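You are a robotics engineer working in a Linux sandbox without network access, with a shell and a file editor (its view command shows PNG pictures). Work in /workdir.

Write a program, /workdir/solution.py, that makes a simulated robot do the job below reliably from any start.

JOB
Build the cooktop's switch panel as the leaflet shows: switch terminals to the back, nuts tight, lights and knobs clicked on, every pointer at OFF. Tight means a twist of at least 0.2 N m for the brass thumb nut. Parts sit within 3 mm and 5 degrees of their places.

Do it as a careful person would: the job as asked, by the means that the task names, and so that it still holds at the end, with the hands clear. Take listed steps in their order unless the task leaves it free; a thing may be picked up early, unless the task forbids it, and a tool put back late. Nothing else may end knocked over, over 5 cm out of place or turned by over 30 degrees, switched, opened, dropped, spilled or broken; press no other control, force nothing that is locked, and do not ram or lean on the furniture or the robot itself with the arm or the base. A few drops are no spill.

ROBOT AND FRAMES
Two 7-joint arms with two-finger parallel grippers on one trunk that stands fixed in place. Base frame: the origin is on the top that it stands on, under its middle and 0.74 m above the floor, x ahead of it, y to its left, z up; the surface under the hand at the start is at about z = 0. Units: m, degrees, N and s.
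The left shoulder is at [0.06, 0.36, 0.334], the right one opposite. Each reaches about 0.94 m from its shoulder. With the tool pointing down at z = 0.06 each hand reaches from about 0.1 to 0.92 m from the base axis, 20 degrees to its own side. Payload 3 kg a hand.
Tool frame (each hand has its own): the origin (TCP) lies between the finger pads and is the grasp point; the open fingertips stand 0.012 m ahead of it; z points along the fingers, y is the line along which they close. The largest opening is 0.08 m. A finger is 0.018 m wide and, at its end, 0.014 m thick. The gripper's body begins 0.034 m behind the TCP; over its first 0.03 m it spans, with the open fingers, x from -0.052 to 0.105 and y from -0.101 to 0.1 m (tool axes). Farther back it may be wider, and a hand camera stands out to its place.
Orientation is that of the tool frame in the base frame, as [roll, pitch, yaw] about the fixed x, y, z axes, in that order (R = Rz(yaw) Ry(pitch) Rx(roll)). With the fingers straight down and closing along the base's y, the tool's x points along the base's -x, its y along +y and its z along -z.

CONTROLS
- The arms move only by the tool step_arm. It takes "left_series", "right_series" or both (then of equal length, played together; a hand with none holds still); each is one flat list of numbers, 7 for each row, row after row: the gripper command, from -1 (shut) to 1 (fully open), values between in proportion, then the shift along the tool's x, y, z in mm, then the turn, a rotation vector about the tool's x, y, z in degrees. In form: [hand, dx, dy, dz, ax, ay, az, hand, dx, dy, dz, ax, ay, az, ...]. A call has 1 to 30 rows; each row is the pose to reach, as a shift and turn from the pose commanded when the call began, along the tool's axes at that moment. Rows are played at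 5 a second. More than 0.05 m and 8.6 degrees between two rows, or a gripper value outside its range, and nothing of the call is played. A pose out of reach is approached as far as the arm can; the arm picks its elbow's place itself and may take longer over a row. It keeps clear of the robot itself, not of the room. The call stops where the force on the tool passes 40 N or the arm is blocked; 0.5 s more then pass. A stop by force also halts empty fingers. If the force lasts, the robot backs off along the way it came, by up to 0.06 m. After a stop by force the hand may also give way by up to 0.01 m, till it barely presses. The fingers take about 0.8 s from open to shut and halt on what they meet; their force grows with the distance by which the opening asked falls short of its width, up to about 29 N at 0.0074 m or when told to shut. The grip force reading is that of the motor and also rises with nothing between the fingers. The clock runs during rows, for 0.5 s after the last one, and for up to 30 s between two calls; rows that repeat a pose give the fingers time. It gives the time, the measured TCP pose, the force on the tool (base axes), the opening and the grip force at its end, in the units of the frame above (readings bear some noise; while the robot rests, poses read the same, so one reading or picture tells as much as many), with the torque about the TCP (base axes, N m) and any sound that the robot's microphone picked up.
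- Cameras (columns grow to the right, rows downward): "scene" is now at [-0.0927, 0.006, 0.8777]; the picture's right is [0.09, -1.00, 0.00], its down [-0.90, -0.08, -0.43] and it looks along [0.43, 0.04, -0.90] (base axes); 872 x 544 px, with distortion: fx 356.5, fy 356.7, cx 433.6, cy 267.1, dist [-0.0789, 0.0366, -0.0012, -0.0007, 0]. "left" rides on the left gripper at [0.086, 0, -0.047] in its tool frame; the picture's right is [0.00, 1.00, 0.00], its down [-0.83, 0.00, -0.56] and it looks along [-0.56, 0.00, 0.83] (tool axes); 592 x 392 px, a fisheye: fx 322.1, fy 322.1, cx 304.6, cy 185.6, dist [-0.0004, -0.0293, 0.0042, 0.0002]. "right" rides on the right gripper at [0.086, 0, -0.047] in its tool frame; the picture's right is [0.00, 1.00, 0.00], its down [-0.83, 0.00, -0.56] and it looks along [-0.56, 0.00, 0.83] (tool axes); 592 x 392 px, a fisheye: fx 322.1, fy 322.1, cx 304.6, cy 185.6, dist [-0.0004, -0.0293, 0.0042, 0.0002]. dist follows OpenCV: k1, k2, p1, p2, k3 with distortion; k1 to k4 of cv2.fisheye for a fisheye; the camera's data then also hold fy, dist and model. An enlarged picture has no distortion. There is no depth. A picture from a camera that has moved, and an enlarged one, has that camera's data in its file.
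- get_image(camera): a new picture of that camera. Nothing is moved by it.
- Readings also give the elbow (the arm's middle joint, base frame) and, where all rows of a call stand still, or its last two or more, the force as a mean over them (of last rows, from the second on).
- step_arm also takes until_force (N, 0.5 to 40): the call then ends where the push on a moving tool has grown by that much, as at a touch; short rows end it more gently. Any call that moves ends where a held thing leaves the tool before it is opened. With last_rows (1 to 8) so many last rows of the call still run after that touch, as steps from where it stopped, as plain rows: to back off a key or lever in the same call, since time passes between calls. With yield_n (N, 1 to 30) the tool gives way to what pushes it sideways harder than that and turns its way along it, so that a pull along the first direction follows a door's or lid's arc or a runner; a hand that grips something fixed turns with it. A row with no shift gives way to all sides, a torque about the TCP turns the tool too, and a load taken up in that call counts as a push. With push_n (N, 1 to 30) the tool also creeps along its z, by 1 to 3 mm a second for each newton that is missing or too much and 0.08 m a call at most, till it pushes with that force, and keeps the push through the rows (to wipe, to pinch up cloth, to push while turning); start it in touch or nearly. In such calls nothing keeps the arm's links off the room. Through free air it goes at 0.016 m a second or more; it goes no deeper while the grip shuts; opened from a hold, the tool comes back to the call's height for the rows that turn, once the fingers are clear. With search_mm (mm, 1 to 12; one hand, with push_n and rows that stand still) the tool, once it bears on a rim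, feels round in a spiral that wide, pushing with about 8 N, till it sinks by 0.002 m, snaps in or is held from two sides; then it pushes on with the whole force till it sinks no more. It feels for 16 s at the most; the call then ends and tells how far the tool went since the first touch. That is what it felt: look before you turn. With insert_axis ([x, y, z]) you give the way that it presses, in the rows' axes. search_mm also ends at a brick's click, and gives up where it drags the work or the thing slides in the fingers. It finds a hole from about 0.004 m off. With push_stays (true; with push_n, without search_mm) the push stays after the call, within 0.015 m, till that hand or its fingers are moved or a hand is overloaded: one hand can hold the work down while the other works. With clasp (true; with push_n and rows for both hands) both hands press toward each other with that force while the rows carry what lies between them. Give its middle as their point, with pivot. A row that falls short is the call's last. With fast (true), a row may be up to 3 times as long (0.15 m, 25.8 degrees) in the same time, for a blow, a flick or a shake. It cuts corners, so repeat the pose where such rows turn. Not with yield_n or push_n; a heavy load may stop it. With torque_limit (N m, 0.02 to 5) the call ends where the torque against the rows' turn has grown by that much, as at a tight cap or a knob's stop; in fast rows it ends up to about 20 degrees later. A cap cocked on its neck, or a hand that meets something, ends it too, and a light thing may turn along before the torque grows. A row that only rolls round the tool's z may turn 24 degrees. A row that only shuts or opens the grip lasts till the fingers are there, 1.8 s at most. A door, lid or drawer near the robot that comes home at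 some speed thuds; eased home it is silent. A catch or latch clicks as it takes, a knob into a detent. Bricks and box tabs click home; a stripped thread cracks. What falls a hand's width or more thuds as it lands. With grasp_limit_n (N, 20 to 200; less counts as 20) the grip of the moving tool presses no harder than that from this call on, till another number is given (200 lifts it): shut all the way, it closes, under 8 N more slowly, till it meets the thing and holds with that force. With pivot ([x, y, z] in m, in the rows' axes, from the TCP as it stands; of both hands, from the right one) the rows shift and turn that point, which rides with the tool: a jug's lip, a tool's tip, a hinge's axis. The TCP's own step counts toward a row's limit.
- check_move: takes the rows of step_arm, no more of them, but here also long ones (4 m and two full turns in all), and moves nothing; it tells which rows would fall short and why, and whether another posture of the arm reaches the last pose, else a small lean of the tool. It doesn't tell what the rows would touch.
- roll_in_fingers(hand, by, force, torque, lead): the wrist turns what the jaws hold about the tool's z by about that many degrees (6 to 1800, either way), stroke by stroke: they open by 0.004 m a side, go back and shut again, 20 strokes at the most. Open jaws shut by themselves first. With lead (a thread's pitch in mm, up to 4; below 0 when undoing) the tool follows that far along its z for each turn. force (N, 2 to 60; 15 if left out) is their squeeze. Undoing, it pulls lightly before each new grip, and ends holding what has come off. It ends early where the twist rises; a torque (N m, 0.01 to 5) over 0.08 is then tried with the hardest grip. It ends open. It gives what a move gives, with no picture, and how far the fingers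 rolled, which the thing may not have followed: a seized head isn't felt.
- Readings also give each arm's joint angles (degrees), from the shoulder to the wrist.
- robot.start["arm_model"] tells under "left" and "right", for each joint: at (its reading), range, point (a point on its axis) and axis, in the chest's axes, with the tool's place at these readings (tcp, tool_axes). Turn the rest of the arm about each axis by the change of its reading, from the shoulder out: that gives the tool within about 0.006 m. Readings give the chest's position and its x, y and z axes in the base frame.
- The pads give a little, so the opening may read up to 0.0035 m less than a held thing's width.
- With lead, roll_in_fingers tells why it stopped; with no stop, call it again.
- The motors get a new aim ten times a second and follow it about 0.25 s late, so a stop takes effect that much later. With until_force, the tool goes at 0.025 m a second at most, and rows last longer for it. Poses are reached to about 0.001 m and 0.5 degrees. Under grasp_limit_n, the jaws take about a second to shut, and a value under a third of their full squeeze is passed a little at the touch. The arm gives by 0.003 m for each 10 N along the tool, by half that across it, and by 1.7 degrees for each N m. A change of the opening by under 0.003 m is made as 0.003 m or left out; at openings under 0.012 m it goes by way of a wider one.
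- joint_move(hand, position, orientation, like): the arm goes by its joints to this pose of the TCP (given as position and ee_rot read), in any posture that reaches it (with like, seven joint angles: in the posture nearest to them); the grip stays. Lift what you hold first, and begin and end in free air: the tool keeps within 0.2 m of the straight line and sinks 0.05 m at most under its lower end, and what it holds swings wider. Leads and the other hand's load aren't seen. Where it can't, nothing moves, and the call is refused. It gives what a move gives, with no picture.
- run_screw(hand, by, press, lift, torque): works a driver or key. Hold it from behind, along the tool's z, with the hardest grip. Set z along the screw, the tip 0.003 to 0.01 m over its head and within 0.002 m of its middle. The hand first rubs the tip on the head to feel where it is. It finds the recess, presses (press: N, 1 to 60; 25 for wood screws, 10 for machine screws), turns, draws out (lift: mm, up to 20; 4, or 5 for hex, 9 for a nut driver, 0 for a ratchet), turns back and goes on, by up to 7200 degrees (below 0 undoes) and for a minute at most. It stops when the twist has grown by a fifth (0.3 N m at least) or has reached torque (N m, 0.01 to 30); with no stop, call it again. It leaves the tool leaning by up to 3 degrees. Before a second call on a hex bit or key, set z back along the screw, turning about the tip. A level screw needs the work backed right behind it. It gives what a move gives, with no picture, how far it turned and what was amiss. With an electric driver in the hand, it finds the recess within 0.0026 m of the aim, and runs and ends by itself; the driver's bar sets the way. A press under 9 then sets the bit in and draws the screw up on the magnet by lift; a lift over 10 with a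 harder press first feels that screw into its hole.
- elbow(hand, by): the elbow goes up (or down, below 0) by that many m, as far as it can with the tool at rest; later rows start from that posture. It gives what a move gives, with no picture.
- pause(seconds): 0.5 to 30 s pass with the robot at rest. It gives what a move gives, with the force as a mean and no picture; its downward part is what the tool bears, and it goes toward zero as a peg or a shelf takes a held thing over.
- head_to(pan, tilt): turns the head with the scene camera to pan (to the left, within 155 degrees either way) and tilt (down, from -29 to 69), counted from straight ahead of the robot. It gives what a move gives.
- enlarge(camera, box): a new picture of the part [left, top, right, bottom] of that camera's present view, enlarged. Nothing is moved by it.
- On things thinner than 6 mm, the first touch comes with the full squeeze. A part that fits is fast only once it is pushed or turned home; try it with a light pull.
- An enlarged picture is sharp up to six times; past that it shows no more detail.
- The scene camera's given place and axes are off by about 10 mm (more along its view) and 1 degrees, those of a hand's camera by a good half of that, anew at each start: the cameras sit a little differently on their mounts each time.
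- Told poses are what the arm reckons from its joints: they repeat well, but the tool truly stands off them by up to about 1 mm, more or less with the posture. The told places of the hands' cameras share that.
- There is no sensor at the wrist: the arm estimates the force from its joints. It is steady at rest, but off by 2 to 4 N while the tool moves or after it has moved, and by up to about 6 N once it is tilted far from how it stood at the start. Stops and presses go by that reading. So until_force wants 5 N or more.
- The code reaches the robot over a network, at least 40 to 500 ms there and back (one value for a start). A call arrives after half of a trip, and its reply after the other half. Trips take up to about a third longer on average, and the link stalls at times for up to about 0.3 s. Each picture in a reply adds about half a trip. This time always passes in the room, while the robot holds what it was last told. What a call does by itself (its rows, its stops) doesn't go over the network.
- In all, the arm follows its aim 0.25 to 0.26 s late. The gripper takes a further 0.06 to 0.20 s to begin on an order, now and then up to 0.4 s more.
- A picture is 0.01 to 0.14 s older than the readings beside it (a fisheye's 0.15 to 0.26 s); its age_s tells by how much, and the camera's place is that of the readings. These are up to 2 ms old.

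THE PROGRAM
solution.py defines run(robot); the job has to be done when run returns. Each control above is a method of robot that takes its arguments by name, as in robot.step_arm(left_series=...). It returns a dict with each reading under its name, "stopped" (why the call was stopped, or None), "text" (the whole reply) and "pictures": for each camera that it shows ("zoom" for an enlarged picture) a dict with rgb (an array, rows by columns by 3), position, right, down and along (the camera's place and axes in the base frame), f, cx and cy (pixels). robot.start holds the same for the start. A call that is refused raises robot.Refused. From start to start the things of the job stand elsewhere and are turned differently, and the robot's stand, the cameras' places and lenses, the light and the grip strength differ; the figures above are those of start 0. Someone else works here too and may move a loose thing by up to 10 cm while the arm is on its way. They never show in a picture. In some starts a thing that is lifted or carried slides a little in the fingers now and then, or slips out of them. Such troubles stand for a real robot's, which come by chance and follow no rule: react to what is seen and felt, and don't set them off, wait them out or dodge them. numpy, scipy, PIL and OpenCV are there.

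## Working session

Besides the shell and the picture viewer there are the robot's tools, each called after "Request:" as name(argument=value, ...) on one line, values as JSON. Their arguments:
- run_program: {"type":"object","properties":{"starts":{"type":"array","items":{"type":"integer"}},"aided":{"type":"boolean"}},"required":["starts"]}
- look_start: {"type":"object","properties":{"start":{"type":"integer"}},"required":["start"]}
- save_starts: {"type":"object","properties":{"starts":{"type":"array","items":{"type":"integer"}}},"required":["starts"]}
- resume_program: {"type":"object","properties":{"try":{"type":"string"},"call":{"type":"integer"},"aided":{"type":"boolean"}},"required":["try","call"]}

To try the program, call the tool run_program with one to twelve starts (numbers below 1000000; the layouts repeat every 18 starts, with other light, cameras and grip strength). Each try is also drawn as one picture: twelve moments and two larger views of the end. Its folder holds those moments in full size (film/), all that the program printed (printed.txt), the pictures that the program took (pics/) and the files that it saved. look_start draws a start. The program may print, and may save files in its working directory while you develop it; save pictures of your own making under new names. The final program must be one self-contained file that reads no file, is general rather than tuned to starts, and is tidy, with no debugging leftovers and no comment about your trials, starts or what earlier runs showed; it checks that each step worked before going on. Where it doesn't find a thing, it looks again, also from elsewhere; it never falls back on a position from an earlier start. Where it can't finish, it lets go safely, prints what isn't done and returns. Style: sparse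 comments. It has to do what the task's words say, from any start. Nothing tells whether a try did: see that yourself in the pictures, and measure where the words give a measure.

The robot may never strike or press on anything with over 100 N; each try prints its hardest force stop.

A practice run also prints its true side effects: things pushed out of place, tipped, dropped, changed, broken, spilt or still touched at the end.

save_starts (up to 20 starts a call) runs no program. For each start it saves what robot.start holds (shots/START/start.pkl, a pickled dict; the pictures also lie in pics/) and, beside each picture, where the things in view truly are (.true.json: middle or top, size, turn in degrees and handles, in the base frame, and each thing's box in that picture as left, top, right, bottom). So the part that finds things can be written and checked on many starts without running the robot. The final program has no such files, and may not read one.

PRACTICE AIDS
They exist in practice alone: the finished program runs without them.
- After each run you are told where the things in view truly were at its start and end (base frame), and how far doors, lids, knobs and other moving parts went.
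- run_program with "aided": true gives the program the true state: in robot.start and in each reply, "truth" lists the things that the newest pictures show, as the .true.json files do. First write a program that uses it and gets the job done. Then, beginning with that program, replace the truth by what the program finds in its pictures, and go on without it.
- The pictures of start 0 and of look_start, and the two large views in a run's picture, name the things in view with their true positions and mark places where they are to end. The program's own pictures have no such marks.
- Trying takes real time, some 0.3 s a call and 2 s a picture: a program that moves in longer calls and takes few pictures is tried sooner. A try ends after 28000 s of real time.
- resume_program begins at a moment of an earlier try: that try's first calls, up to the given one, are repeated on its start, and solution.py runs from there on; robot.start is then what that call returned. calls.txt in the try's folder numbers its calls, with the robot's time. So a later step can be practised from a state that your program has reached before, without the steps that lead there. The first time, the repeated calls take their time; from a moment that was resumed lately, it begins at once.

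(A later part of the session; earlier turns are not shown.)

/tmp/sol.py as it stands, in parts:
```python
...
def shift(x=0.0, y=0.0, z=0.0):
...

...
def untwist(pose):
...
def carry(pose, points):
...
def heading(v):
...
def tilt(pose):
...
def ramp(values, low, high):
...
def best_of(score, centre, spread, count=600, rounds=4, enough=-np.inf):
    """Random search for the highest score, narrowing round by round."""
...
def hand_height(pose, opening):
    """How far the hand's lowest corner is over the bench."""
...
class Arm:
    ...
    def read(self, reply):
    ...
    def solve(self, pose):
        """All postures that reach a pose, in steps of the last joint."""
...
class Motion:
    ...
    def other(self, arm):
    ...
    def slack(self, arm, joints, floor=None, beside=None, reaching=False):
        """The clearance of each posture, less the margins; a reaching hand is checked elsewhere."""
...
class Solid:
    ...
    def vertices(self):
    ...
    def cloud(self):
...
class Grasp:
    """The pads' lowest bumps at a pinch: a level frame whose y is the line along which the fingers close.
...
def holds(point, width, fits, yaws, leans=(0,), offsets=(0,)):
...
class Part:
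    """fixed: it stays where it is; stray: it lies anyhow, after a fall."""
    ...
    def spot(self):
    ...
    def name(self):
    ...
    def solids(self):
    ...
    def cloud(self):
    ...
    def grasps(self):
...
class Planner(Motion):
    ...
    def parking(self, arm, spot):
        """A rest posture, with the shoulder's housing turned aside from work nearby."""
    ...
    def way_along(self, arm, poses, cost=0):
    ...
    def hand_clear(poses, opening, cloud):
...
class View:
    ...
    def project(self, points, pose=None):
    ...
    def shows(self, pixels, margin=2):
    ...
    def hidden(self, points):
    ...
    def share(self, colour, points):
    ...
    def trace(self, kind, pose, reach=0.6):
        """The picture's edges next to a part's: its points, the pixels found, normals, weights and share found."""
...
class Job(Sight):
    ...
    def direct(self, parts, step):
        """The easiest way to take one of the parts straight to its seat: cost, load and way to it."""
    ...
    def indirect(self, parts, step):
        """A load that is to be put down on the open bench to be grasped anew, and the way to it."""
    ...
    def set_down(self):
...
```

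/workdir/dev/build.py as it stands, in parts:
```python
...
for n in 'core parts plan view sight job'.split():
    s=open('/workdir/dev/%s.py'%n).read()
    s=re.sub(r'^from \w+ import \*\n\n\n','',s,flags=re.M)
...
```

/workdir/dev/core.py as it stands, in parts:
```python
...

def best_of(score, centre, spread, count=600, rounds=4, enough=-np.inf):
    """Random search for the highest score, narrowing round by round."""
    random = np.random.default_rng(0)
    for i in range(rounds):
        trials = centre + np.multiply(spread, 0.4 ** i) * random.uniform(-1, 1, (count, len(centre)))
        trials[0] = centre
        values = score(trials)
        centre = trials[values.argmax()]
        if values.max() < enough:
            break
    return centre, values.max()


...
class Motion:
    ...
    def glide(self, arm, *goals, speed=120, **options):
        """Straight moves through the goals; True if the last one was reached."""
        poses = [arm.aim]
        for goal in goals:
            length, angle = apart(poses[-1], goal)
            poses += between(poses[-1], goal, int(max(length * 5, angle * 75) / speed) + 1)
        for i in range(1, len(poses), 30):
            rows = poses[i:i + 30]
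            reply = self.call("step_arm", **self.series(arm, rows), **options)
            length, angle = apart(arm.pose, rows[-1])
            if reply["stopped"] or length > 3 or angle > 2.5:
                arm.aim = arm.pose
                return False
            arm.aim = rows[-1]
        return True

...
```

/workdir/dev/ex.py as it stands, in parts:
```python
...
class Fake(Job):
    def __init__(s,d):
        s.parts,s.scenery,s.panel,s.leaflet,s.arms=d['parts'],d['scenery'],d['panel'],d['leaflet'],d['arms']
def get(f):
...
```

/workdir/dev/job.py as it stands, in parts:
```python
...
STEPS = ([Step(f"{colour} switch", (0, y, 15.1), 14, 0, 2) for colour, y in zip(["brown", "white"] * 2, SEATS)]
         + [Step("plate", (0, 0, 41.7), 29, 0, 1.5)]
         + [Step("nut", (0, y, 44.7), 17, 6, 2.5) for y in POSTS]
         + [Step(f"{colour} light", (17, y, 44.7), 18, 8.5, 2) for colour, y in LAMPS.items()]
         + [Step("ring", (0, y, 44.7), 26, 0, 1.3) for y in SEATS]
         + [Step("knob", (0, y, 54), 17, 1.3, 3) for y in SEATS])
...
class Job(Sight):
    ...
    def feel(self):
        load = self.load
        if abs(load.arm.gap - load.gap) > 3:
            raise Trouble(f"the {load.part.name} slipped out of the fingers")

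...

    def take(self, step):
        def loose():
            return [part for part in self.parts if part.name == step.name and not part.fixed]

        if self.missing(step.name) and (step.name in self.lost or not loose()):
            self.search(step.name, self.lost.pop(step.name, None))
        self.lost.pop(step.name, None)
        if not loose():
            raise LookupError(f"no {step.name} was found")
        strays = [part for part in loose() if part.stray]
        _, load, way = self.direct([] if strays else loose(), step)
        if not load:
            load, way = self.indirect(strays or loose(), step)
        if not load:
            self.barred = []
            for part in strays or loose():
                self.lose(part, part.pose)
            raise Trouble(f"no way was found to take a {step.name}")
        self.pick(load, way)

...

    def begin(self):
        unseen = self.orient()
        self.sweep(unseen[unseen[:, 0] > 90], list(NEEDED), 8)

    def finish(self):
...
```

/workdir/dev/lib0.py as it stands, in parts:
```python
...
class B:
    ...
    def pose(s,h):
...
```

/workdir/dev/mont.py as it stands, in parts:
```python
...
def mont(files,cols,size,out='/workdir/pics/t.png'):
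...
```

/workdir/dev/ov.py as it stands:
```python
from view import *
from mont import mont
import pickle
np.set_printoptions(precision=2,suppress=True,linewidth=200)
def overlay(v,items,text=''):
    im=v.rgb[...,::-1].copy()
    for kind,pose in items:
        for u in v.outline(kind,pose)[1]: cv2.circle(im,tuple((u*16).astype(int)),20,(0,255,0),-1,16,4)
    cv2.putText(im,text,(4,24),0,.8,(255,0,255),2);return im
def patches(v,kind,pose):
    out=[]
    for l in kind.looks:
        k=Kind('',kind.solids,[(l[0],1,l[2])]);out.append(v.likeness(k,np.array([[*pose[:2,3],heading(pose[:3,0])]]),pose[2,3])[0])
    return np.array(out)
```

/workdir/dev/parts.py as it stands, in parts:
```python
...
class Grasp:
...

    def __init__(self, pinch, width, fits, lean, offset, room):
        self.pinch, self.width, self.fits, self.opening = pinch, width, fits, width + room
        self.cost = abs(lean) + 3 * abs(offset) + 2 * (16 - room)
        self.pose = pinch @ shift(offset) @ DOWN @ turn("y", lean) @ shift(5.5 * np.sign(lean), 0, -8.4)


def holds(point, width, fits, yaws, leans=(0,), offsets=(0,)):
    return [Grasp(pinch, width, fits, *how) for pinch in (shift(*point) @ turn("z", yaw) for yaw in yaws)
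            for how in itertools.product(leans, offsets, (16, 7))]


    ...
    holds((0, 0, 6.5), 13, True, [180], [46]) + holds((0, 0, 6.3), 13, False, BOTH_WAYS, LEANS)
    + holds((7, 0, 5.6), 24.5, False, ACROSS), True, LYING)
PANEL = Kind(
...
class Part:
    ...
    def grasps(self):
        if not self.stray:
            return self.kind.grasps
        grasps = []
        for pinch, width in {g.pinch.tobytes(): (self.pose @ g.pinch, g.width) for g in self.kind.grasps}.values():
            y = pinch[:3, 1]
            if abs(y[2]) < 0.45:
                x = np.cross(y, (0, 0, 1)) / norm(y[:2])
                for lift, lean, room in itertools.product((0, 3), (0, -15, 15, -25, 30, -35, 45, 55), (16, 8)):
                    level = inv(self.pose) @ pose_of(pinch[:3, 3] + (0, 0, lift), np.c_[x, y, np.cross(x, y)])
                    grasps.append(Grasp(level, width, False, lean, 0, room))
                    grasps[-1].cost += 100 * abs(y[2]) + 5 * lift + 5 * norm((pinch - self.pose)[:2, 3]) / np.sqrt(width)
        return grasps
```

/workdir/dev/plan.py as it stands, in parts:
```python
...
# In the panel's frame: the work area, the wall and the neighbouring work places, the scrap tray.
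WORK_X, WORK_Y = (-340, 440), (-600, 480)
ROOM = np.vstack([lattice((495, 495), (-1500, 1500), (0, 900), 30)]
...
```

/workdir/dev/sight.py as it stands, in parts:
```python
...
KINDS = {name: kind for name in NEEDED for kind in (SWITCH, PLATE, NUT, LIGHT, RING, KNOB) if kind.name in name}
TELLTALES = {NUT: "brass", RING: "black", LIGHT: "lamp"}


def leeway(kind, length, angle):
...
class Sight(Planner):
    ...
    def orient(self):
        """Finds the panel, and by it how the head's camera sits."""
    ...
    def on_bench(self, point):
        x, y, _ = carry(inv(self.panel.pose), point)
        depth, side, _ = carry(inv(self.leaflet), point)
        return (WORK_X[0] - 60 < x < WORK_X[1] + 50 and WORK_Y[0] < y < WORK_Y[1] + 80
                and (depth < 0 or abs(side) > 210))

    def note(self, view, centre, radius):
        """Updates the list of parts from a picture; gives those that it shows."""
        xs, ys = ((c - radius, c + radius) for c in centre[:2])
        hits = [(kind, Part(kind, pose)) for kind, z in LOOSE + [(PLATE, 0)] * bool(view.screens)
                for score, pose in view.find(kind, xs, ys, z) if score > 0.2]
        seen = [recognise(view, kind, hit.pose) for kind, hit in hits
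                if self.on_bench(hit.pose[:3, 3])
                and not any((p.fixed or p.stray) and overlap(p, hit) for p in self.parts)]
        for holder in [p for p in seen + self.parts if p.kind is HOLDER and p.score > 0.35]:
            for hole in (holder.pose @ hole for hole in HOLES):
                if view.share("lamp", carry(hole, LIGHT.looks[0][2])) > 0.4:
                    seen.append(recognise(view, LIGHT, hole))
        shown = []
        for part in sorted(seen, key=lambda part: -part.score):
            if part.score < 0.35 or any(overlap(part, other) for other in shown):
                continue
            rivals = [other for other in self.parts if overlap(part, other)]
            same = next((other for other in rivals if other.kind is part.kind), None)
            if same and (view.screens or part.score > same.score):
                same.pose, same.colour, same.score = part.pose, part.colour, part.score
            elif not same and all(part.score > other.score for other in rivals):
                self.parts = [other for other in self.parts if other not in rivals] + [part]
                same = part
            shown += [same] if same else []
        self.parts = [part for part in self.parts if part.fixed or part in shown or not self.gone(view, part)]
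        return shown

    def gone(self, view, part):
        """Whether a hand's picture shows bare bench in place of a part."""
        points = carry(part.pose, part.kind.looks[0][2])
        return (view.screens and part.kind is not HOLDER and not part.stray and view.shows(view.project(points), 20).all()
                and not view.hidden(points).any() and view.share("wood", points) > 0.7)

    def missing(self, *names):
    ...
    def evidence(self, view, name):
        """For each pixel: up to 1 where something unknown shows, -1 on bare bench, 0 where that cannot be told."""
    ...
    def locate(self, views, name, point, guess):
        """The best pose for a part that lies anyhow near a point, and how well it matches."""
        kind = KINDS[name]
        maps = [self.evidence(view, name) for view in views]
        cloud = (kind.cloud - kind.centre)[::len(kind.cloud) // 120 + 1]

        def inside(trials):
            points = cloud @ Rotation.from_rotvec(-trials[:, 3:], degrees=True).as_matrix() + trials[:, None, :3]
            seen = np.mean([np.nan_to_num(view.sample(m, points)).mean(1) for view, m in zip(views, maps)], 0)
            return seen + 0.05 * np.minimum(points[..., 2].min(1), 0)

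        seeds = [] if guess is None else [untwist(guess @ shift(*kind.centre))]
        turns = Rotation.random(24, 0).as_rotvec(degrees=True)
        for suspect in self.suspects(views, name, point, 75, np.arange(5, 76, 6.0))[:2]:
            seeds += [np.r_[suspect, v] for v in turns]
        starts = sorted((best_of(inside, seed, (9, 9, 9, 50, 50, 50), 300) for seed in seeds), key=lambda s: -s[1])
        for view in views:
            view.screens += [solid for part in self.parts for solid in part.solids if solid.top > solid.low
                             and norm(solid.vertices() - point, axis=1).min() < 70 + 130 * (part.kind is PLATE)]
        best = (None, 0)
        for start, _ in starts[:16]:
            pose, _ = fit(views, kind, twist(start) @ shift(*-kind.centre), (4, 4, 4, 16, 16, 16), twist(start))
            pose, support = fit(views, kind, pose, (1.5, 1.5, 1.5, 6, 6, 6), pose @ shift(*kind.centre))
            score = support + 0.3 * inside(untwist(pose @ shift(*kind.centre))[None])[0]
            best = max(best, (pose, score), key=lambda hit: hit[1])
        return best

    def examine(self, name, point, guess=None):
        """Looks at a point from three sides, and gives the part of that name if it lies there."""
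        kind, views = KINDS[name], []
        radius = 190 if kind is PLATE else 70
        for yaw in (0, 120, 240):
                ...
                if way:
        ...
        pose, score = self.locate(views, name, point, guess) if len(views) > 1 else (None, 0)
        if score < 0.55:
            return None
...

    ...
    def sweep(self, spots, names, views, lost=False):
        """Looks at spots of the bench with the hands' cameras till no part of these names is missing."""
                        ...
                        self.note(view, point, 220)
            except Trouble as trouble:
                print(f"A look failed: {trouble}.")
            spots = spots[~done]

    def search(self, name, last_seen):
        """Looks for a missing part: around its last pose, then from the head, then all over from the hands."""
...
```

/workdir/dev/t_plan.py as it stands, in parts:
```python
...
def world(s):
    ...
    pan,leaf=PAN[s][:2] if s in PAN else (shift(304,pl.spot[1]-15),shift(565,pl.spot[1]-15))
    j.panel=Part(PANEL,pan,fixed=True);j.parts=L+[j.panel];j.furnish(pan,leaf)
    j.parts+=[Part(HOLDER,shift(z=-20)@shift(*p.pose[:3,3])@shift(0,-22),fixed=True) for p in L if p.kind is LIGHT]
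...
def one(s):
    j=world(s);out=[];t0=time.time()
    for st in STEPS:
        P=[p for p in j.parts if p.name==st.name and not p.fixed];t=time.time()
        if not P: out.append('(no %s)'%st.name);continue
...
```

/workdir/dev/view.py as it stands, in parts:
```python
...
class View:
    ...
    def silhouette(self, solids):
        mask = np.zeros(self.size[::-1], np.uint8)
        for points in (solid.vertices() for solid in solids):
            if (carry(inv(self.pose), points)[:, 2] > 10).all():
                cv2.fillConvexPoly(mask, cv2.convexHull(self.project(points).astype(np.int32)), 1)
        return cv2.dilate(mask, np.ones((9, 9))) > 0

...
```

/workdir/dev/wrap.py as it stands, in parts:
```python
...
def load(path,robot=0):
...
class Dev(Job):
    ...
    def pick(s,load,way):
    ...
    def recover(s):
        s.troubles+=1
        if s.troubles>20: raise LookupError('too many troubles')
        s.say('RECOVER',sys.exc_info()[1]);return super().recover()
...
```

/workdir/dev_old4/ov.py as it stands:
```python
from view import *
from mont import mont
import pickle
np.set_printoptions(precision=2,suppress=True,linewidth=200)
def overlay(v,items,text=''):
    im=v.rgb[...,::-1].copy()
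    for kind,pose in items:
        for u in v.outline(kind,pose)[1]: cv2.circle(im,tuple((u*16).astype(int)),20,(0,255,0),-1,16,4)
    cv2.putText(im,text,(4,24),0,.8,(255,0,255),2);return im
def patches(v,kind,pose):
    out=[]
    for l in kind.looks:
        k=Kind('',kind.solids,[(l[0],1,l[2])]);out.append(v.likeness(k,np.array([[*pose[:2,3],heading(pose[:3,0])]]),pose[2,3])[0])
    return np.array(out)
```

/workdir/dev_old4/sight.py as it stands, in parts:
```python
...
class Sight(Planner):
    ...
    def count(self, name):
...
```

```bash
cd /workdir; cat > /tmp/a.py <<'E'
import sys;sys.path.insert(0,'/workdir/dev')
from wrap import *
for i in range(6):
    d=load('/workdir/runs/037_start1/state_%02d.pkl'%i)
    print(i,d['n'],[(p.name[:3],*p.spot.round().astype(int).tolist()) for p in d['parts'] if not p.fixed])
E
python /tmp/a.py | cut -c1-900; python dev/lg.py 037_start1 54 135 150 | grep -v "st l\|st r" | head -50
```

```text
0 54 [('rin', 511, 77), ('pla', 408, 163), ('kno', 388, -102), ('bro', 299, 394), ('bro', 390, 385), ('kno', 457, -105), ('rin', 173, 77), ('red', 516, 456), ('whi', 321, 484), ('ora', 417, 485), ('nut', 283, -213), ('nut', 279, -305), ('rin', 403, -333), ('kno', 566, -173), ('kno', 428, -192), ('rin', 183, -194), ('whi', 164, 485)]
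1 80 [('rin', 511, 77), ('pla', 408, 163), ('kno', 388, -102), ('bro', 299, 394), ('kno', 457, -105), ('rin', 173, 77), ('red', 516, 456), ('whi', 321, 484), ('ora', 417, 486), ('nut', 283, -213), ('nut', 279, -305), ('rin', 403, -333), ('kno', 566, -173), ('kno', 428, -192), ('rin', 183, -194), ('whi', 164, 485)]
2 102 [('rin', 511, 77), ('pla', 408, 163), ('kno', 388, -102), ('bro', 298, 393), ('kno', 457, -105), ('rin', 173, 77), ('red', 516, 456), ('ora', 417, 484), ('nut', 283, -213), ('nut', 279, -305), ('rin', 403, -333), ('kno', 566, -173), ('kno', 428, -192), ('rin', 183, -194), ('whi', 164, 485)]
3 128 [('rin', 511, 77), ('pla', 408, 163), ('kno', 388, -102), ('kno', 457, -105), ('rin', 173, 77), ('red', 516, 456), ('ora', 417, 486), ('nut', 283, -213), ('nut', 279, -305), ('rin', 403, -333), ('kno', 566, -173), ('kno', 428, -192), ('rin', 183, -194), ('whi', 165, 485)]
4 150 [('rin', 511, 77), ('pla', 408, 163), ('kno', 388, -102), ('kno', 457, -105), ('rin', 173, 77), ('red', 516, 456), ('ora', 417, 486), ('nut', 283, -213), ('nut', 279, -305), ('rin', 403, -333), ('kno', 566, -173), ('kno', 428, -192), ('rin', 183, -194)]
5 171 [('rin', 510, 75), ('kno', 388, -102), ('kno', 457, -105), ('rin', 173, 77), ('red', 516, 456), ('ora', 417, 486), ('rin', 403, -333), ('kno', 566, -173), ('kno', 428, -192), ('rin', 183, -194)]
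[54 110s] pause {seconds: 0.5} 
[54 110s] ## CHECKPOINT 0 call 54 03:46:28 
[54 110s] ## PICK brown switch left [390.46 384.72] cost 9 
[55 113s] jm l [390.8 384.1 103.2] gap 80.1  J[-5 -5 1 168 0 17 64] 
[57 113s] ## NOTE | red light [516 456 0] 104 sc0.75 | orange light [417 486 0] -12 sc0.72 | brown switch [390 385 0] -110 sc0.70 true-est [-0.3 0.8 0
[63 123s] ## GRASPED brown switch 0.74 [-0.6 -0.1 -0.4 -2.2] true-est [0.6 0.8 0.5] yaw 0.3 
[65 125s] check_move left hand would fall short: row 16, 17, 18, 19, 20, 21, 22, 23, 24 (row 16: joint 7 at its end (1 is at the shoulder); short by 0
[66 125s] ## LINE [[390, 385, 86], [384, 344, 86], [375, 303, 86], [366, 262, 86], [330, 244, 86], [304, 234, 86]] 
[73 164s] ## LOAD brown switch 0.54 [-0.8 0.6 2.4 -0 ] 0.54 [-0.8 0.6 2.5 -0 ] 0.60 [-0.9 0.6 2.9 2.1] true-est [0 -0.1 -1.5] yaw 0.0 
[79 174s] ## SEATED brown switch 0.62 [-0.04 -0.8 0 0 0 -0.49] true-est [0.1 0.3 0.4] yaw 0.2 
[80 176s] pause {seconds: 0.5} 
[80 176s] ## CHECKPOINT 1 call 80 03:47:53 
[80 176s] ## PICK white switch left [321.06 483.81] cost 47 
[81 180s] jm l [321.3 481.2 103.3] gap 80.1  J[-32 -9 6 171 37 27 -139] 
[83 180s] ## NOTE | orange light [417 484 0] -13 sc0.64 | white switch [321 483 0] 100 sc0.62 true-est [-0.2 1.4 0.5] yaw 0.6 | brown switch [298 393 
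[89 189s] ## GRASPED white switch 0.66 [-0.2 -0.2 -1.6 -5.2] true-est [-0.4 1.3 0.5] yaw 0.8 
[91 191s] ## LINE [[322, 480, 87], [380, 418, 87], [379, 323, 87], [368, 233, 87], [300, 168, 87], [300, 168, 87]] 
[95 208s] ## LOAD white switch 0.71 [0.4 0.8 0.1 -0 ] 0.70 [0.4 0.8 0.1 -0 ] 0.63 [0.3 0.8 0.6 1.9] true-est [1.2 0.5 0.1] yaw 0.2 
[101 217s] ## SEATED white switch 0.59 [-0.07 -1.12 0 0 0 -0.12] true-est [0.4 0.3 0.4] yaw 0.2 
[102 219s] pause {seconds: 0.5} 
[102 219s] ## CHECKPOINT 2 call 102 03:48:46 
[102 219s] ## PICK brown switch left [298.01 392.56] cost 69 
[103 221s] jm l [358.3 19.4 239.8] gap 80.1  J[2 -15 42 149 57 44 -137] 
[104 223s] jm l [474.3 242.5 154.8] gap 80.1  J[-31 -1 54 152 102 10 -95] 
[105 225s] jm l [297.4 392.9 103.1] gap 80.1  J[-69 13 72 156 147 -23 -53] 
[107 225s] ## NOTE | brown switch [299 394 0] 1 sc0.62 true-est [-0.2 0.7 0.5] yaw 0.7 | orange light [417 486 0] -14 sc0.58 
[107 225s] ## RECOVER the brown switch lies otherwise than thought 
[107 225s] ## PICK brown switch left [298.66 394.19] cost 42 
[108 229s] jm l [431.2 322.7 142.6] gap 80.1  J[-64 8 77 147 145 -12 -50] 
[109 234s] jm l [296.7 394.7 103 ] gap 80.1  J[-13 -8 7 168 -2 45 -184] 
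[111 234s] ## NOTE | brown switch [298 394 0] 2 sc0.62 true-est [0 0.8 0.5] yaw 0.3 | white switch [165 485 0] -3 sc0.43 
[117 242s] ## GRASPED brown switch 0.56 [-1.2 0.8 -0.5 -2.5] true-est [0 -0.4 0.5] yaw 0.3 
[119 244s] ## LINE [[297, 394, 88], [392, 397, 88], [376, 306, 88], [357, 213, 88], [319, 128, 88], [301, 102, 88]] 
[121 251s] ## LOAD brown switch 0.57 [-0.4 -0 0.4 -0 ] 0.57 [-0.4 -0 0.4 -0 ] 0.57 [-0.4 0 -1.9 -5.6] true-est [-0.6 0.5 0.6] yaw 0.2 
[127 260s] ## SEATED brown switch 0.59 [0.15 -1.01 0 0 0 -0.16] true-est [0.7 -0.7 0.4] yaw 0.2 
[128 262s] pause {seconds: 0.5} 
[128 262s] ## CHECKPOINT 3 call 128 03:49:37 
[128 262s] ## PICK white switch left [165.07 484.93] cost 83 
[129 266s] jm l [371.7 465.3 186.7] gap 80.1  J[-6 -10 -8 151 -10 63 -47] 
[130 268s] jm l [167.1 484.7 102.7] gap 80.1  J[-3 -9 -28 172 -30 61 -6] 
[132 268s] ## NOTE | white switch [163 486 0] -1 sc0.81 true-est [0.4 0.5 0.5] yaw 0.0 
```

```bash
cd /workdir; cat > dev/rep.py <<'E'
def rep(f,a,b):
    p='/workdir/dev/%s.py'%f;s=open(p).read()
    assert s.count(a)==1,(f,s.count(a),a[:60])
    open(p,'w').write(s.replace(a,b))
E
cat > /tmp/e.py <<'E'
import sys;sys.path.insert(0,'/workdir/dev')
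from rep import rep
rep('core','angle * 75','angle * 15')
rep('plan','(-340, 440), (-600, 480)','(-270, 440), (-600, 480)')
rep('sight','WORK_X[0] - 60 <','WORK_X[0] - 30 <')
rep('sight','''        self.parts = [part for part in self.parts if part.fixed or part in shown or not self.gone(view, part)]
''','''        self.parts = [part for part in self.parts if part.fixed or part in shown
                      or norm(part.spot - centre[:2]) > radius or not self.gone(view, part)]
''')
rep('sight','''        return (view.screens and part.kind is not HOLDER and not part.stray and view.shows(view.project(points), 20).all()
                and not view.hidden(points).any() and view.share("wood", points) > 0.7)
''','''        return (view.screens and part.kind is not HOLDER and not part.stray and not view.hidden(points).any()
                and view.shows(view.project(points), 20).all() and view.share("wood", points) > 0.8)
''')
rep('view','''        for points in (solid.vertices() for solid in solids):
            if (carry(inv(self.pose), points)[:, 2] > 10).all():
                cv2.fillConvexPoly(mask, cv2.convexHull(self.project(points).astype(np.int32)), 1)
''','''        for points in (carry(inv(self.pose), solid.vertices()) for solid in solids):
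            ahead, behind = points[points[:, 2] > 20], points[points[:, 2] <= 20][:, None]
            cuts = ahead + (behind - ahead) * (ahead[:, 2:] - 20) / (ahead - behind)[..., 2:]
            if len(ahead):
                pixels = self.project(np.vstack([ahead, *cuts]), np.eye(4))
                cv2.fillConvexPoly(mask, cv2.convexHull(pixels.astype(np.int32)), 1)
''')
rep('parts','''    + holds((7, 0, 5.6), 24.5, False, ACROSS), True, LYING)''','''    + holds((7, 0, 5.6), 25, False, (60, 90, 120, 240, 270, 300), LEANS)
    + holds((0, 0, 6.3), 16, False, (-25, 25, 155, 205), LEANS, cost=25), True, LYING)''')
rep('parts','''def holds(point, width, fits, yaws, leans=(0,), offsets=(0,)):
    return [Grasp(pinch, width, fits, *how) for''','''def holds(point, width, fits, yaws, leans=(0,), offsets=(0,), cost=0):
    return [Grasp(pinch, width, fits, *how, cost) for''')
rep('parts','''lean, offset, room):
        self.pinch''','''lean, offset, room, cost):
        self.pinch''')
rep('parts','self.cost = abs(lean)','self.cost = cost + abs(lean)')
rep('parts','''                    grasps.append(Grasp(level, width, False, lean, 0, room))
                    grasps[-1].cost += 100 * abs(y[2]) + 5 * lift + 5 * norm((pinch - self.pose)[:2, 3]) / np.sqrt(width)
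''','''                    cost = 100 * abs(y[2]) + 5 * lift + 5 * norm((pinch - self.pose)[:2, 3]) / np.sqrt(width)
                    grasps.append(Grasp(level, width, False, lean, 0, room, cost))
''')
E
python /tmp/e.py; cat > /tmp/a.py <<'E'
import sys;sys.path.insert(0,'/workdir/dev')
from wrap import *
import t_plan
j=Job.__new__(Job);vars(j).update(load('/workdir/runs/037_start0/state_08.pkl'))
def show(j,P,st):
    t=time.time();l,w=j.indirect(P,st);print(l and (l.grasp.width,l.grasp.cost,w.cost,l.staging[:3,3]),time.time()-t)
show(j,[p for p in j.parts if p.name=='orange light'],STEPS[8])
j=t_plan.world(12);j.parts=[p for p in j.parts if p.kind is not SWITCH];print([(p.name,p.spot.round(),round(heading(p.pose[:3,0]))) for p in j.parts if norm(p.spot-(510,96))<150],j.leaflet[:2,3])
show(j,[p for p in j.parts if p.name=='orange light'],STEPS[8])
j=t_plan.world(8);p=min(j.parts,key=lambda p:norm(p.spot-(178,-319)))
j.parts=[q for q in j.parts if q.kind in (RING,KNOB,PANEL)]
print([(q.name,q.spot.round()) for q in j.parts if norm(p.spot-q.spot)<250])
from collections import Counter
C=Counter()
for g in p.kind.grasps:
    t=p.pose@g.pose;out=(t[:2,3]-(60,-360));out/=norm(out)
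    poses=[shift(*out*70,80)@t,shift(z=30)@t,t]
    hc=j.hand_clear(poses,g.opening,j.cloud())
    for a in j.arms:
        J=a.solve(t);sl=j.slack(a,J,beside=j.parking(j.other(a),t[:3,3]),reaching=True).max() if len(J) else -99
        if sl>-12: print(a.side,g.cost,g.opening,round(heading(t[:3,0])),round(tilt(t)),t[:3,3].round(),hc,round(sl),bool(j.way_along(a,poses)),round(hand_height(t,g.opening),1))
E
python /tmp/a.py > /tmp/o.txt; head -5 /tmp/o.txt; wc -l /tmp/o.txt; tail -n +5 /tmp/o.txt | sort -k11 -n | awk 'NR%6==0' | head -30
```

```text
(25, 0, np.float64(28.124999785644867), array([502.05, 435.93,   0.  ])) 2.8951237201690674
1 /tmp/o.txtTraceback (most recent call last):
  File "/tmp/a.py", line 8, in <module>
    j=t_plan.world(12);j.parts=[p for p in j.parts if p.kind is not SWITCH];print([(p.name,p.spot.round(),round(heading(p.pose[:3,0]))) for p in j.parts if norm(p.spot-(510,96))<150],j.leaflet[:2,3])
                                                                                                                                                                                       ~~~~~~~~~^^^^^^
TypeError: 'NoneType' object is not subscriptable
```

```bash
cd /workdir; sed -i 's/j.furnish(pan,leaf)/j.furnish(pan,leaf);j.leaflet=leaf/' dev/t_plan.py; python /tmp/a.py > /tmp/o.txt; head -4 /tmp/o.txt; wc -l /tmp/o.txt; tail -n +5 /tmp/o.txt | awk 'NR%5==0' | head -40
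```

```text
(25, 0, np.float64(28.124999785644867), array([502.05, 435.93,   0.  ])) 2.949584722518921
[('plate', array([423.,  35.]), 0), ('red light', array([504., 200.]), 149), ('orange light', array([510.,  96.]), 58)] [565.  20.]
(25, 0, np.float64(29.66917550164149), array([504.  , 341.74,   0.  ])) 4.4417884349823
[('ring', array([ 178., -319.])), ('panel', array([ 304., -265.]))]
272 /tmp/o.txt
left 25 58 -6 155 [ 177. -319.   16.] False -5 False 1.5
right 25 58 24 155 [ 177. -320.   16.] False 6 False 1.5
left 33 49 9 165 [ 175. -319.   16.] True -8 False 1.8
right 33 49 24 165 [ 175. -320.   16.] True -6 False 1.8
left 33 58 39 165 [ 180. -317.   16.] True -7 False 1.8
right 35 58 9 145 [ 178. -319.   16.] False 7 False -5.7
left 35 58 54 145 [ 178. -319.   16.] False -10 False -5.7
right 43 58 -6 155 [ 183. -319.   16.] False 1 False 1.5
left 43 58 9 155 [ 183. -318.   16.] False 11 True 1.5
right 43 49 24 155 [ 177. -320.   16.] False 6 False 1.5
left 43 49 39 155 [ 177. -320.   16.] False -1 False 1.5
right 43 58 39 155 [ 172. -324.   16.] False -7 False 1.5
left 48 58 9 165 [ 186. -318.   16.] True 3 True 1.8
right 48 58 39 165 [ 184. -314.   16.] True -2 False 1.8
left 51 49 24 165 [ 181. -318.   16.] True 0 False 1.8
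right 51 49 39 165 [ 180. -317.   16.] True -7 False 1.8
left 53 58 -6 145 [ 184. -320.   16.] False 3 True -5.7
right 53 49 9 145 [ 178. -319.   16.] False 7 False -5.7
right 53 49 24 145 [ 178. -319.   16.] False 8 False -5.7
right 53 49 39 145 [ 178. -319.   16.] False 1 False -5.7
right 53 49 54 145 [ 178. -319.   16.] False -10 False -5.7
left 58 58 -6 155 [ 188. -320.   16.] False 6 True 1.5
right 58 58 9 155 [ 166. -321.   16.] False -6 False 1.5
left 58 58 39 155 [ 185. -313.   16.] False 10 True 1.5
right 58 58 54 155 [ 184. -311.   16.] False -4 False 1.5
left 61 49 9 155 [ 183. -318.   16.] False 11 True 1.5
right 61 49 24 155 [ 182. -317.   16.] False 12 False 1.5
left 61 49 39 155 [ 172. -324.   16.] False -7 False 1.5
right 63 58 159 135 [ 186. -322.   16.] False -9 False 1.2
left 63 58 -126 135 [ 183. -312.   16.] False -10 False 1.2
right 66 49 9 165 [ 186. -318.   16.] True 3 False 1.8
left 68 58 -21 145 [ 189. -323.   16.] False -3 False -5.7
right 68 58 9 145 [ 189. -317.   16.] False 18 False -5.7
left 68 58 24 145 [ 168. -323.   16.] False -3 False -5.7
left 68 58 54 145 [ 185. -310.   16.] False 1 True -5.7
right 71 49 -21 145 [ 184. -321.   16.] False -8 False -5.7
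left 71 49 9 145 [ 184. -318.   16.] False 13 True -5.7
right 71 49 24 145 [ 173. -321.   16.] False 2 False -5.7
right 71 49 54 145 [ 182. -314.   16.] False -4 False -5.7
left 76 49 9 155 [ 187. -318.   16.] False 16 True 1.5
```

```bash
cd /workdir; cat > /tmp/e.py <<'E'
import sys;sys.path.insert(0,'/workdir/dev')
from rep import rep
rep('sight','''TELLTALES = {NUT: "brass", RING: "black", LIGHT: "lamp"}
''','''TELLTALES = {NUT: "brass", RING: "black", LIGHT: "lamp"}
SKINS = {SWITCH: "solid", PLATE: "grey", KNOB: "grey", **TELLTALES}
''')
rep('sight','''        best = (None, 0)
        for start, _ in starts[:16]:''','''        best, things = (None, 0), cKDTree(self.cloud())
        for start, _ in starts[:16]:''')
rep('sight','''            score = support + 0.3 * inside(untwist(pose @ shift(*kind.centre))[None])[0]
            best = max(best, (pose, score), key=lambda hit: hit[1])
''','''            points, skin = carry(pose, kind.cloud), carry(pose, kind.solids[0].cloud())
            if -3 < points[:, 2].min() and min(points[:, 2].min(), things.query(points)[0].min() - 4) < 3:
                score = support + 0.3 * inside(untwist(pose @ shift(*kind.centre))[None])[0]
                score *= np.mean([ramp(view.share(SKINS[kind], skin), 0, 0.25) for view in views])
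                best = max(best, (pose, score), key=lambda hit: hit[1])
''')
rep('sight','if score < 0.55:','if score < 0.6:')
rep('job','''    def begin(self):
        unseen = self.orient()
        self.sweep(unseen[unseen[:, 0] > 90], list(NEEDED), 8)
''','''    def fetch_early(self, part):
        """Moves a part to the open bench if it would be hard to get at once the panel is built up."""
        index = max(i for i, step in enumerate(STEPS) if step.name == part.name)
        self.parts += [Part(step.kind, self.panel.pose @ step.seat, fixed=True) for step in STEPS[:index]]
        easy = self.direct([part], STEPS[index])[1]
        del self.parts[-index:]
        for _ in range(4):
            with self.retrying():
                if not (easy or self.load) and part in self.parts:
                    load, way = self.indirect([part], STEPS[index])
                    if load:
                        self.pick(load, way)
                if self.load:
                    self.set_down()
                return

    def begin(self):
        unseen = self.orient()
        self.sweep(unseen[unseen[:, 0] > 90], list(NEEDED), 8)
        for part in [part for part in self.parts if part.name in NEEDED and part.kind not in (SWITCH, PLATE)]:
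            if norm(self.panel.cloud[:, :2] - part.spot, axis=1).min() < 110:
                self.fetch_early(part)
''')
rep('job','''            load = self.load
            try:
                if self.placed and''','''            load = self.load
            with self.retrying():
                if self.placed and''')
rep('job','''            except Trouble as trouble:
                print(f"Trying again: {trouble}.")
                with contextlib.suppress(Trouble):
                    self.recover()
''','')
rep('job','''    def take(self, step):
''','''    @contextlib.contextmanager
    def retrying(self):
        try:
            yield
        except Trouble as trouble:
            print(f"Trying again: {trouble}.")
            with contextlib.suppress(Trouble):
                self.recover()

    def take(self, step):
''')
rep('job','no way was found to take a {step.name}','no way was found to take the {step.name}')
rep('wrap','s.troubles>20','s.troubles>10')
rep('t_plan','''    for st in STEPS:
        P=''','''    def pick(load,way): j.load=load;out.append('EARLY:%s%s%.0f'%(load.part.name,load.part.spot.round(),way.cost))
    def down(): j.load.part.pose=j.load.staging;j.load=None
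    j.pick,j.set_down,j.orient,j.sweep=pick,down,lambda:np.zeros((0,3)),lambda *a:0
    j.begin();out.append('(%.0fs)'%(time.time()-t0))
    for st in STEPS:
        P=''')
E
python /tmp/e.py; export OMP_NUM_THREADS=1 OPENBLAS_NUM_THREADS=1; python dev/ex.py 420 037_start0/0339 037_start0/0380 037_start1/0192 037_start1/0198 037_start1/0247 037_start1/0408 037_start1/0415 037_start1/0422 037_start1/0430 | cut -c1-200; cd dev; time python t_plan.py 8 12 5 14
```

```text
8 y-265 EARLY:ring[ 178. -319.]113 (47s) swL64 swL26 swL27 swL48 plL27 nuR58 nuR80 li*R10 li*R10 riR32 riL62 riR125 (no ring) knR37 knR76 kn*R6 kn*R43 72s
12 y20 (1s) swL66 swL62 swR114 swR47 plR23 nuR26 nuL77 li*L8 li*L10 riL27 riL24 riR59 ri*L60(58s) knL26 knL23 kn*L41 (no knob) 84s
14 y-180 EARLY:ring[ 181. -342.]141 (41s) swL63 swL20 swL36 swL75 plL23 nuR58 nuR140 liR79 liR86 riR22 riL66 riR174 ri*R59(30s) knR18 knR33 knR81 (no knob) 86s
5 y-14 EARLY:orange light[412. 182.]30 (3s) swR65 swR43 swR103 swR69 plR23 nuR97 (no nut) li*L28 liL89 riR59 riR19 ri*L108(92s) ri*L96(56s) knL29 knL42 knR64 kn*R8 172sTraceback (most recent call last):
  File "/workdir/dev/ex.py", line 14, in <module>
    d,j=get(f);t=time.time();pose,sc=j.locate(d['views'],d['name'],d['point'],d['guess'])
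                                     ~~~~~~~~^^^^^^^^^^^^^^^^^^^^^^^^^^^^^^^^^^^^^^^^^^^^
  File "/workdir/dev/sight.py", line 294, in locate
    best, things = (None, 0), cKDTree(self.cloud())
                                      ~~~~~~~~~~^^
  File "/workdir/dev/plan.py", line 46, in cloud
    return np.vstack([self.clutter] + [part.cloud for part in self.parts if part is not without])
                      ^^^^^^^^^^^^
AttributeError: 'Fake' object has no attribute 'clutter'

real	4m4.214s
user	6m46.783s
sys	0m5.921s
```

```bash
cd /workdir; sed -i "s/d\['leaflet'\],d\['arms'\]$/d['leaflet'],d['arms'];s.furnish(s.panel.pose,s.leaflet)/" dev/ex.py; python dev/ex.py 210 037_start0/0339 037_start0/0380 037_start1/0192 037_start1/0198 037_start1/0247 037_start1/0408 037_start1/0415 037_start1/0422 037_start1/0430 037_start1/0217| cut -c1-170
```

```text
037_start0/exam_0339.pkl orange light 0.52 (array([505., 238.,   6.]), 91) 3s [(array([504., 239.,   7.]), 92)]
037_start0/exam_0380.pkl orange light 0.59 (array([505., 238.,   6.]), 87) 3s [(array([504., 239.,   7.]), 92)]
037_start1/exam_0192.pkl nut 0.00 False 0s []
037_start1/exam_0198.pkl nut 0.00 False 0s []
037_start1/exam_0247.pkl nut 0.00 False 2s []
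037_start1/exam_0408.pkl red light 0.81 (array([439., 191.,   7.]), 78) 3s [(array([441., 192.,   6.]), 79)]
037_start1/exam_0415.pkl red light 0.85 (array([440., 190.,   7.]), 79) 4s [(array([441., 192.,   6.]), 79)]
037_start1/exam_0422.pkl red light 0.54 (array([435., 189.,  12.]), 124) 3s [(array([441., 192.,   6.]), 79)]
037_start1/exam_0430.pkl red light 0.57 (array([435., 182.,   8.]), 102) 4s [(array([441., 192.,   6.]), 79)]
037_start1/exam_0217.pkl nut 0.00 False 0s []
```

View /workdir/pics/t.png

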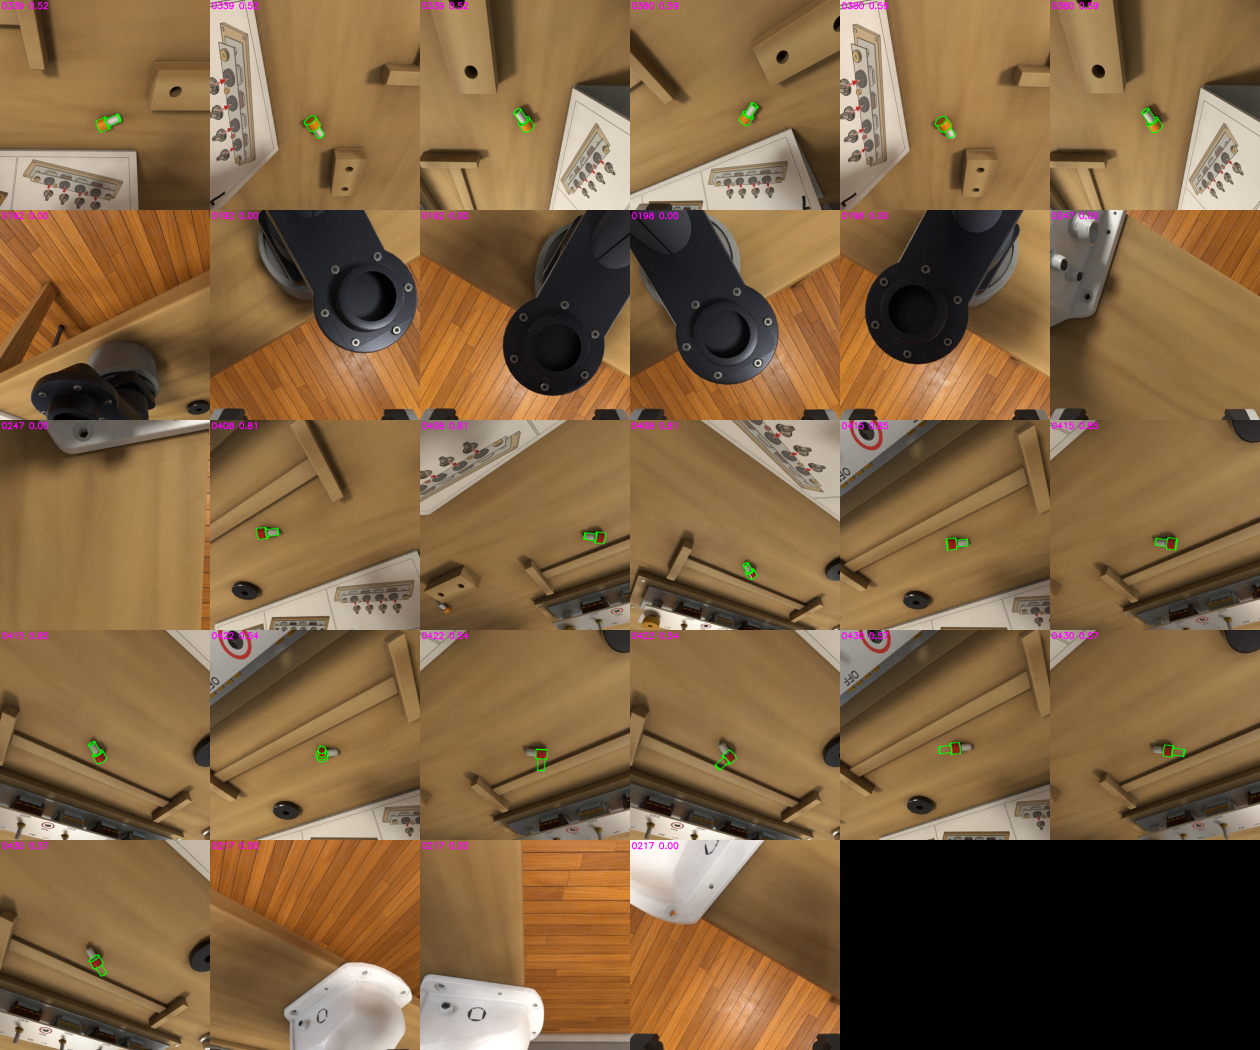

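```bash
cd /workdir; cat > /tmp/a.py <<'E'
import sys;sys.path.insert(0,'/workdir/dev')
from ex import *
ims=[]
for f in ['037_start1/exam_0422','037_start0/exam_0339']:
    d,j=get('/workdir/runs/%s.pkl'%f)
    print([(p.name,p.spot.round(),round(p.score,2)) for p in j.parts if norm(p.spot-d['point'][:2])<130 and not p.fixed])
    for v in d['views']:
        e=j.evidence(v,d['name']);ims.append(np.dstack([((e+1)*127).astype(np.uint8)]*3))
    pose,sc=j.locate(d['views'],d['name'],d['point'],d['guess'])
    print([(round(v.trace(LIGHT,pose)[4],2),round(fit([v],LIGHT,pose,(1,1,1,0,0,0))[1],2),round(v.share('lamp',carry(pose,LIGHT.solids[0].cloud())),2)) for v in d['views']])
mont(ims,6,220)
E
python /tmp/a.py
```

```text
[]
[(np.float64(0.39), np.float64(0.39), np.float32(0.36)), (np.float64(0.37), np.float64(0.34), np.float32(0.59)), (np.float64(0.39), np.float64(0.41), np.float32(0.35))]
[('holder', array([463., 315.]), np.float64(0.82))]
[(np.float64(0.49), np.float64(0.74), np.float32(0.2)), (np.float64(0.32), np.float64(0.84), np.float32(0.35)), (np.float64(0.7), np.float64(0.86), np.float32(0.26))]
```

View /workdir/pics/t.png

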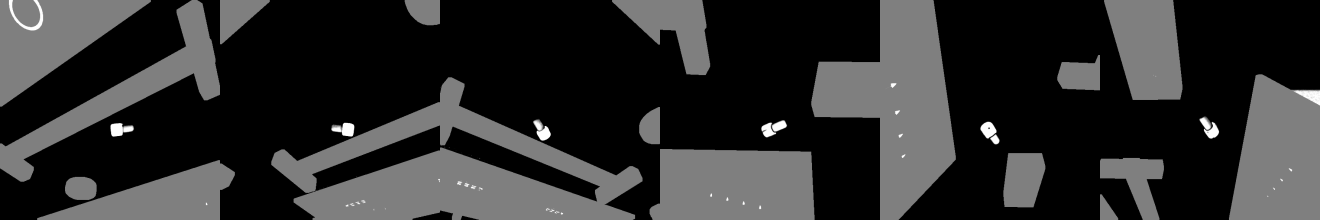

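```bash
cd /workdir; cat > /tmp/e.py <<'E'
import sys;sys.path.insert(0,'/workdir/dev')
from rep import rep
rep('core','count=600, rounds=4, enough=-np.inf)','count=600, rounds=4, narrowing=0.4, enough=-np.inf)')
rep('core','np.multiply(spread, 0.4 ** i)','np.multiply(spread, narrowing ** i)')
rep('sight','''        starts = sorted((best_of(inside, seed, (9, 9, 9, 50, 50, 50), 300) for seed in seeds), key=lambda s: -s[1])
''','''        starts = sorted((best_of(inside, seed, (8, 8, 8, 50, 50, 50), 150, 14, 0.8) for seed in seeds),
                        key=lambda start: -start[1])
''')
rep('sight','''            pose, support = fit(views, kind, pose, (1.5, 1.5, 1.5, 6, 6, 6), pose @ shift(*kind.centre))
            points, skin = carry(pose, kind.cloud), carry(pose, kind.solids[0].cloud())
            if -3 < points[:, 2].min() and min(points[:, 2].min(), things.query(points)[0].min() - 4) < 3:
                score = support + 0.3 * inside(untwist(pose @ shift(*kind.centre))[None])[0]
                score *= np.mean([ramp(view.share(SKINS[kind], skin), 0, 0.25) for view in views])
''','''            pose, _ = fit(views, kind, pose, (1.5, 1.5, 1.5, 6, 6, 6), pose @ shift(*kind.centre))
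            points, skin = carry(pose, kind.cloud), carry(pose, kind.solids[0].cloud())
            skin = 0.7 * skin + 0.3 * skin.mean(0)
            if -3 < points[:, 2].min() and min(points[:, 2].min(), things.query(points)[0].min() - 4) < 3:
                score = np.mean([fit([view], kind, pose, (0.7, 0.7, 0.7, 0, 0, 0))[1]
                                 * ramp(view.share(SKINS[kind], skin), 0, 0.25) for view in views])
                score += 0.3 * inside(untwist(pose @ shift(*kind.centre))[None])[0]
''')
E
python /tmp/e.py; python dev/ex.py 210 '037_start0/0[3-5]*' '037_start1/0*' | cut -c1-150 | awk '{print $2,$3,$4,$5,$6,$7,$8,$9,$10,$11,$12}' | head -50
```

```text
orange light 0.83 (array([505., 238., 6.]), 89) 5s [(array([504., 239., 7.]),
orange light 0.80 (array([505., 238., 7.]), 89) 5s [(array([504., 239., 7.]),
orange light 0.00 False 0s [(array([504., 239., 7.]), 92)]  
orange light 0.82 (array([505., 238., 6.]), 87) 5s [(array([504., 239., 7.]),
orange light 0.82 (array([505., 238., 7.]), 92) 4s [(array([504., 239., 7.]),
orange light 0.83 (array([504., 238., 7.]), 95) 5s [(array([504., 239., 7.]),
orange light 0.81 (array([505., 238., 6.]), 89) 4s [(array([504., 239., 7.]),
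orange light 0.00 False 3s []     
orange light 0.83 (array([505., 238., 7.]), 90) 5s [(array([504., 239., 7.]),
orange light 0.81 (array([505., 238., 7.]), 91) 5s [(array([504., 239., 7.]),
orange light 0.00 False 3s []     
orange light 0.83 (array([505., 238., 7.]), 93) 5s [(array([504., 239., 7.]),
orange light 0.84 (array([505., 238., 7.]), 94) 4s [(array([504., 239., 7.]),
orange light 0.00 False 0s []     
orange light 0.84 (array([505., 238., 7.]), 91) 4s [(array([504., 239., 7.]),
orange light 0.60 (array([508., 234., 11.]), 162) 4s [(array([504., 239., 7.]),
orange light 0.56 (array([507., 233., 9.]), 163) 4s [(array([504., 239., 7.]),
orange light 0.89 (array([505., 238., 7.]), 91) 4s [(array([504., 239., 7.]),
orange light 0.83 (array([505., 238., 7.]), 86) 5s [(array([504., 239., 7.]),
nut 0.00 False 0s []      
nut 0.00 False 0s []      
nut 0.00 False 0s []      
nut 0.00 False 0s []      
nut 0.00 False 0s []      
nut 0.00 False 2s []      
red light 0.85 (array([440., 191., 7.]), 78) 5s [(array([441., 192., 6.]),
red light 0.53 (array([436., 187., 11.]), 142) 5s [(array([441., 192., 6.]),
red light 0.58 (array([435., 189., 13.]), 132) 5s [(array([441., 192., 6.]),
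red light 0.52 (array([436., 188., 11.]), 147) 5s [(array([441., 192., 6.]),
red light 0.54 (array([436., 187., 11.]), 132) 5s [(array([441., 192., 6.]),
red light 0.61 (array([436., 187., 11.]), 145) 5s [(array([441., 192., 6.]),
red light 0.80 (array([423., 186., 6.]), 88) 5s [(array([429., 197., 7.]),
red light 0.80 (array([423., 187., 6.]), 86) 5s [(array([429., 197., 7.]),
red light 0.79 (array([423., 187., 6.]), 88) 5s [(array([429., 197., 7.]),
red light 0.82 (array([423., 187., 6.]), 87) 5s [(array([429., 197., 7.]),
red light 0.78 (array([423., 186., 6.]), 90) 5s [(array([429., 197., 7.]),
red light 0.79 (array([423., 187., 6.]), 87) 4s [(array([429., 197., 7.]),
red light 0.81 (array([423., 186., 6.]), 90) 5s [(array([429., 197., 7.]),
red light 0.79 (array([423., 186., 6.]), 87) 4s [(array([429., 197., 7.]),
red light 0.79 (array([423., 186., 6.]), 86) 4s [(array([429., 197., 7.]),
```

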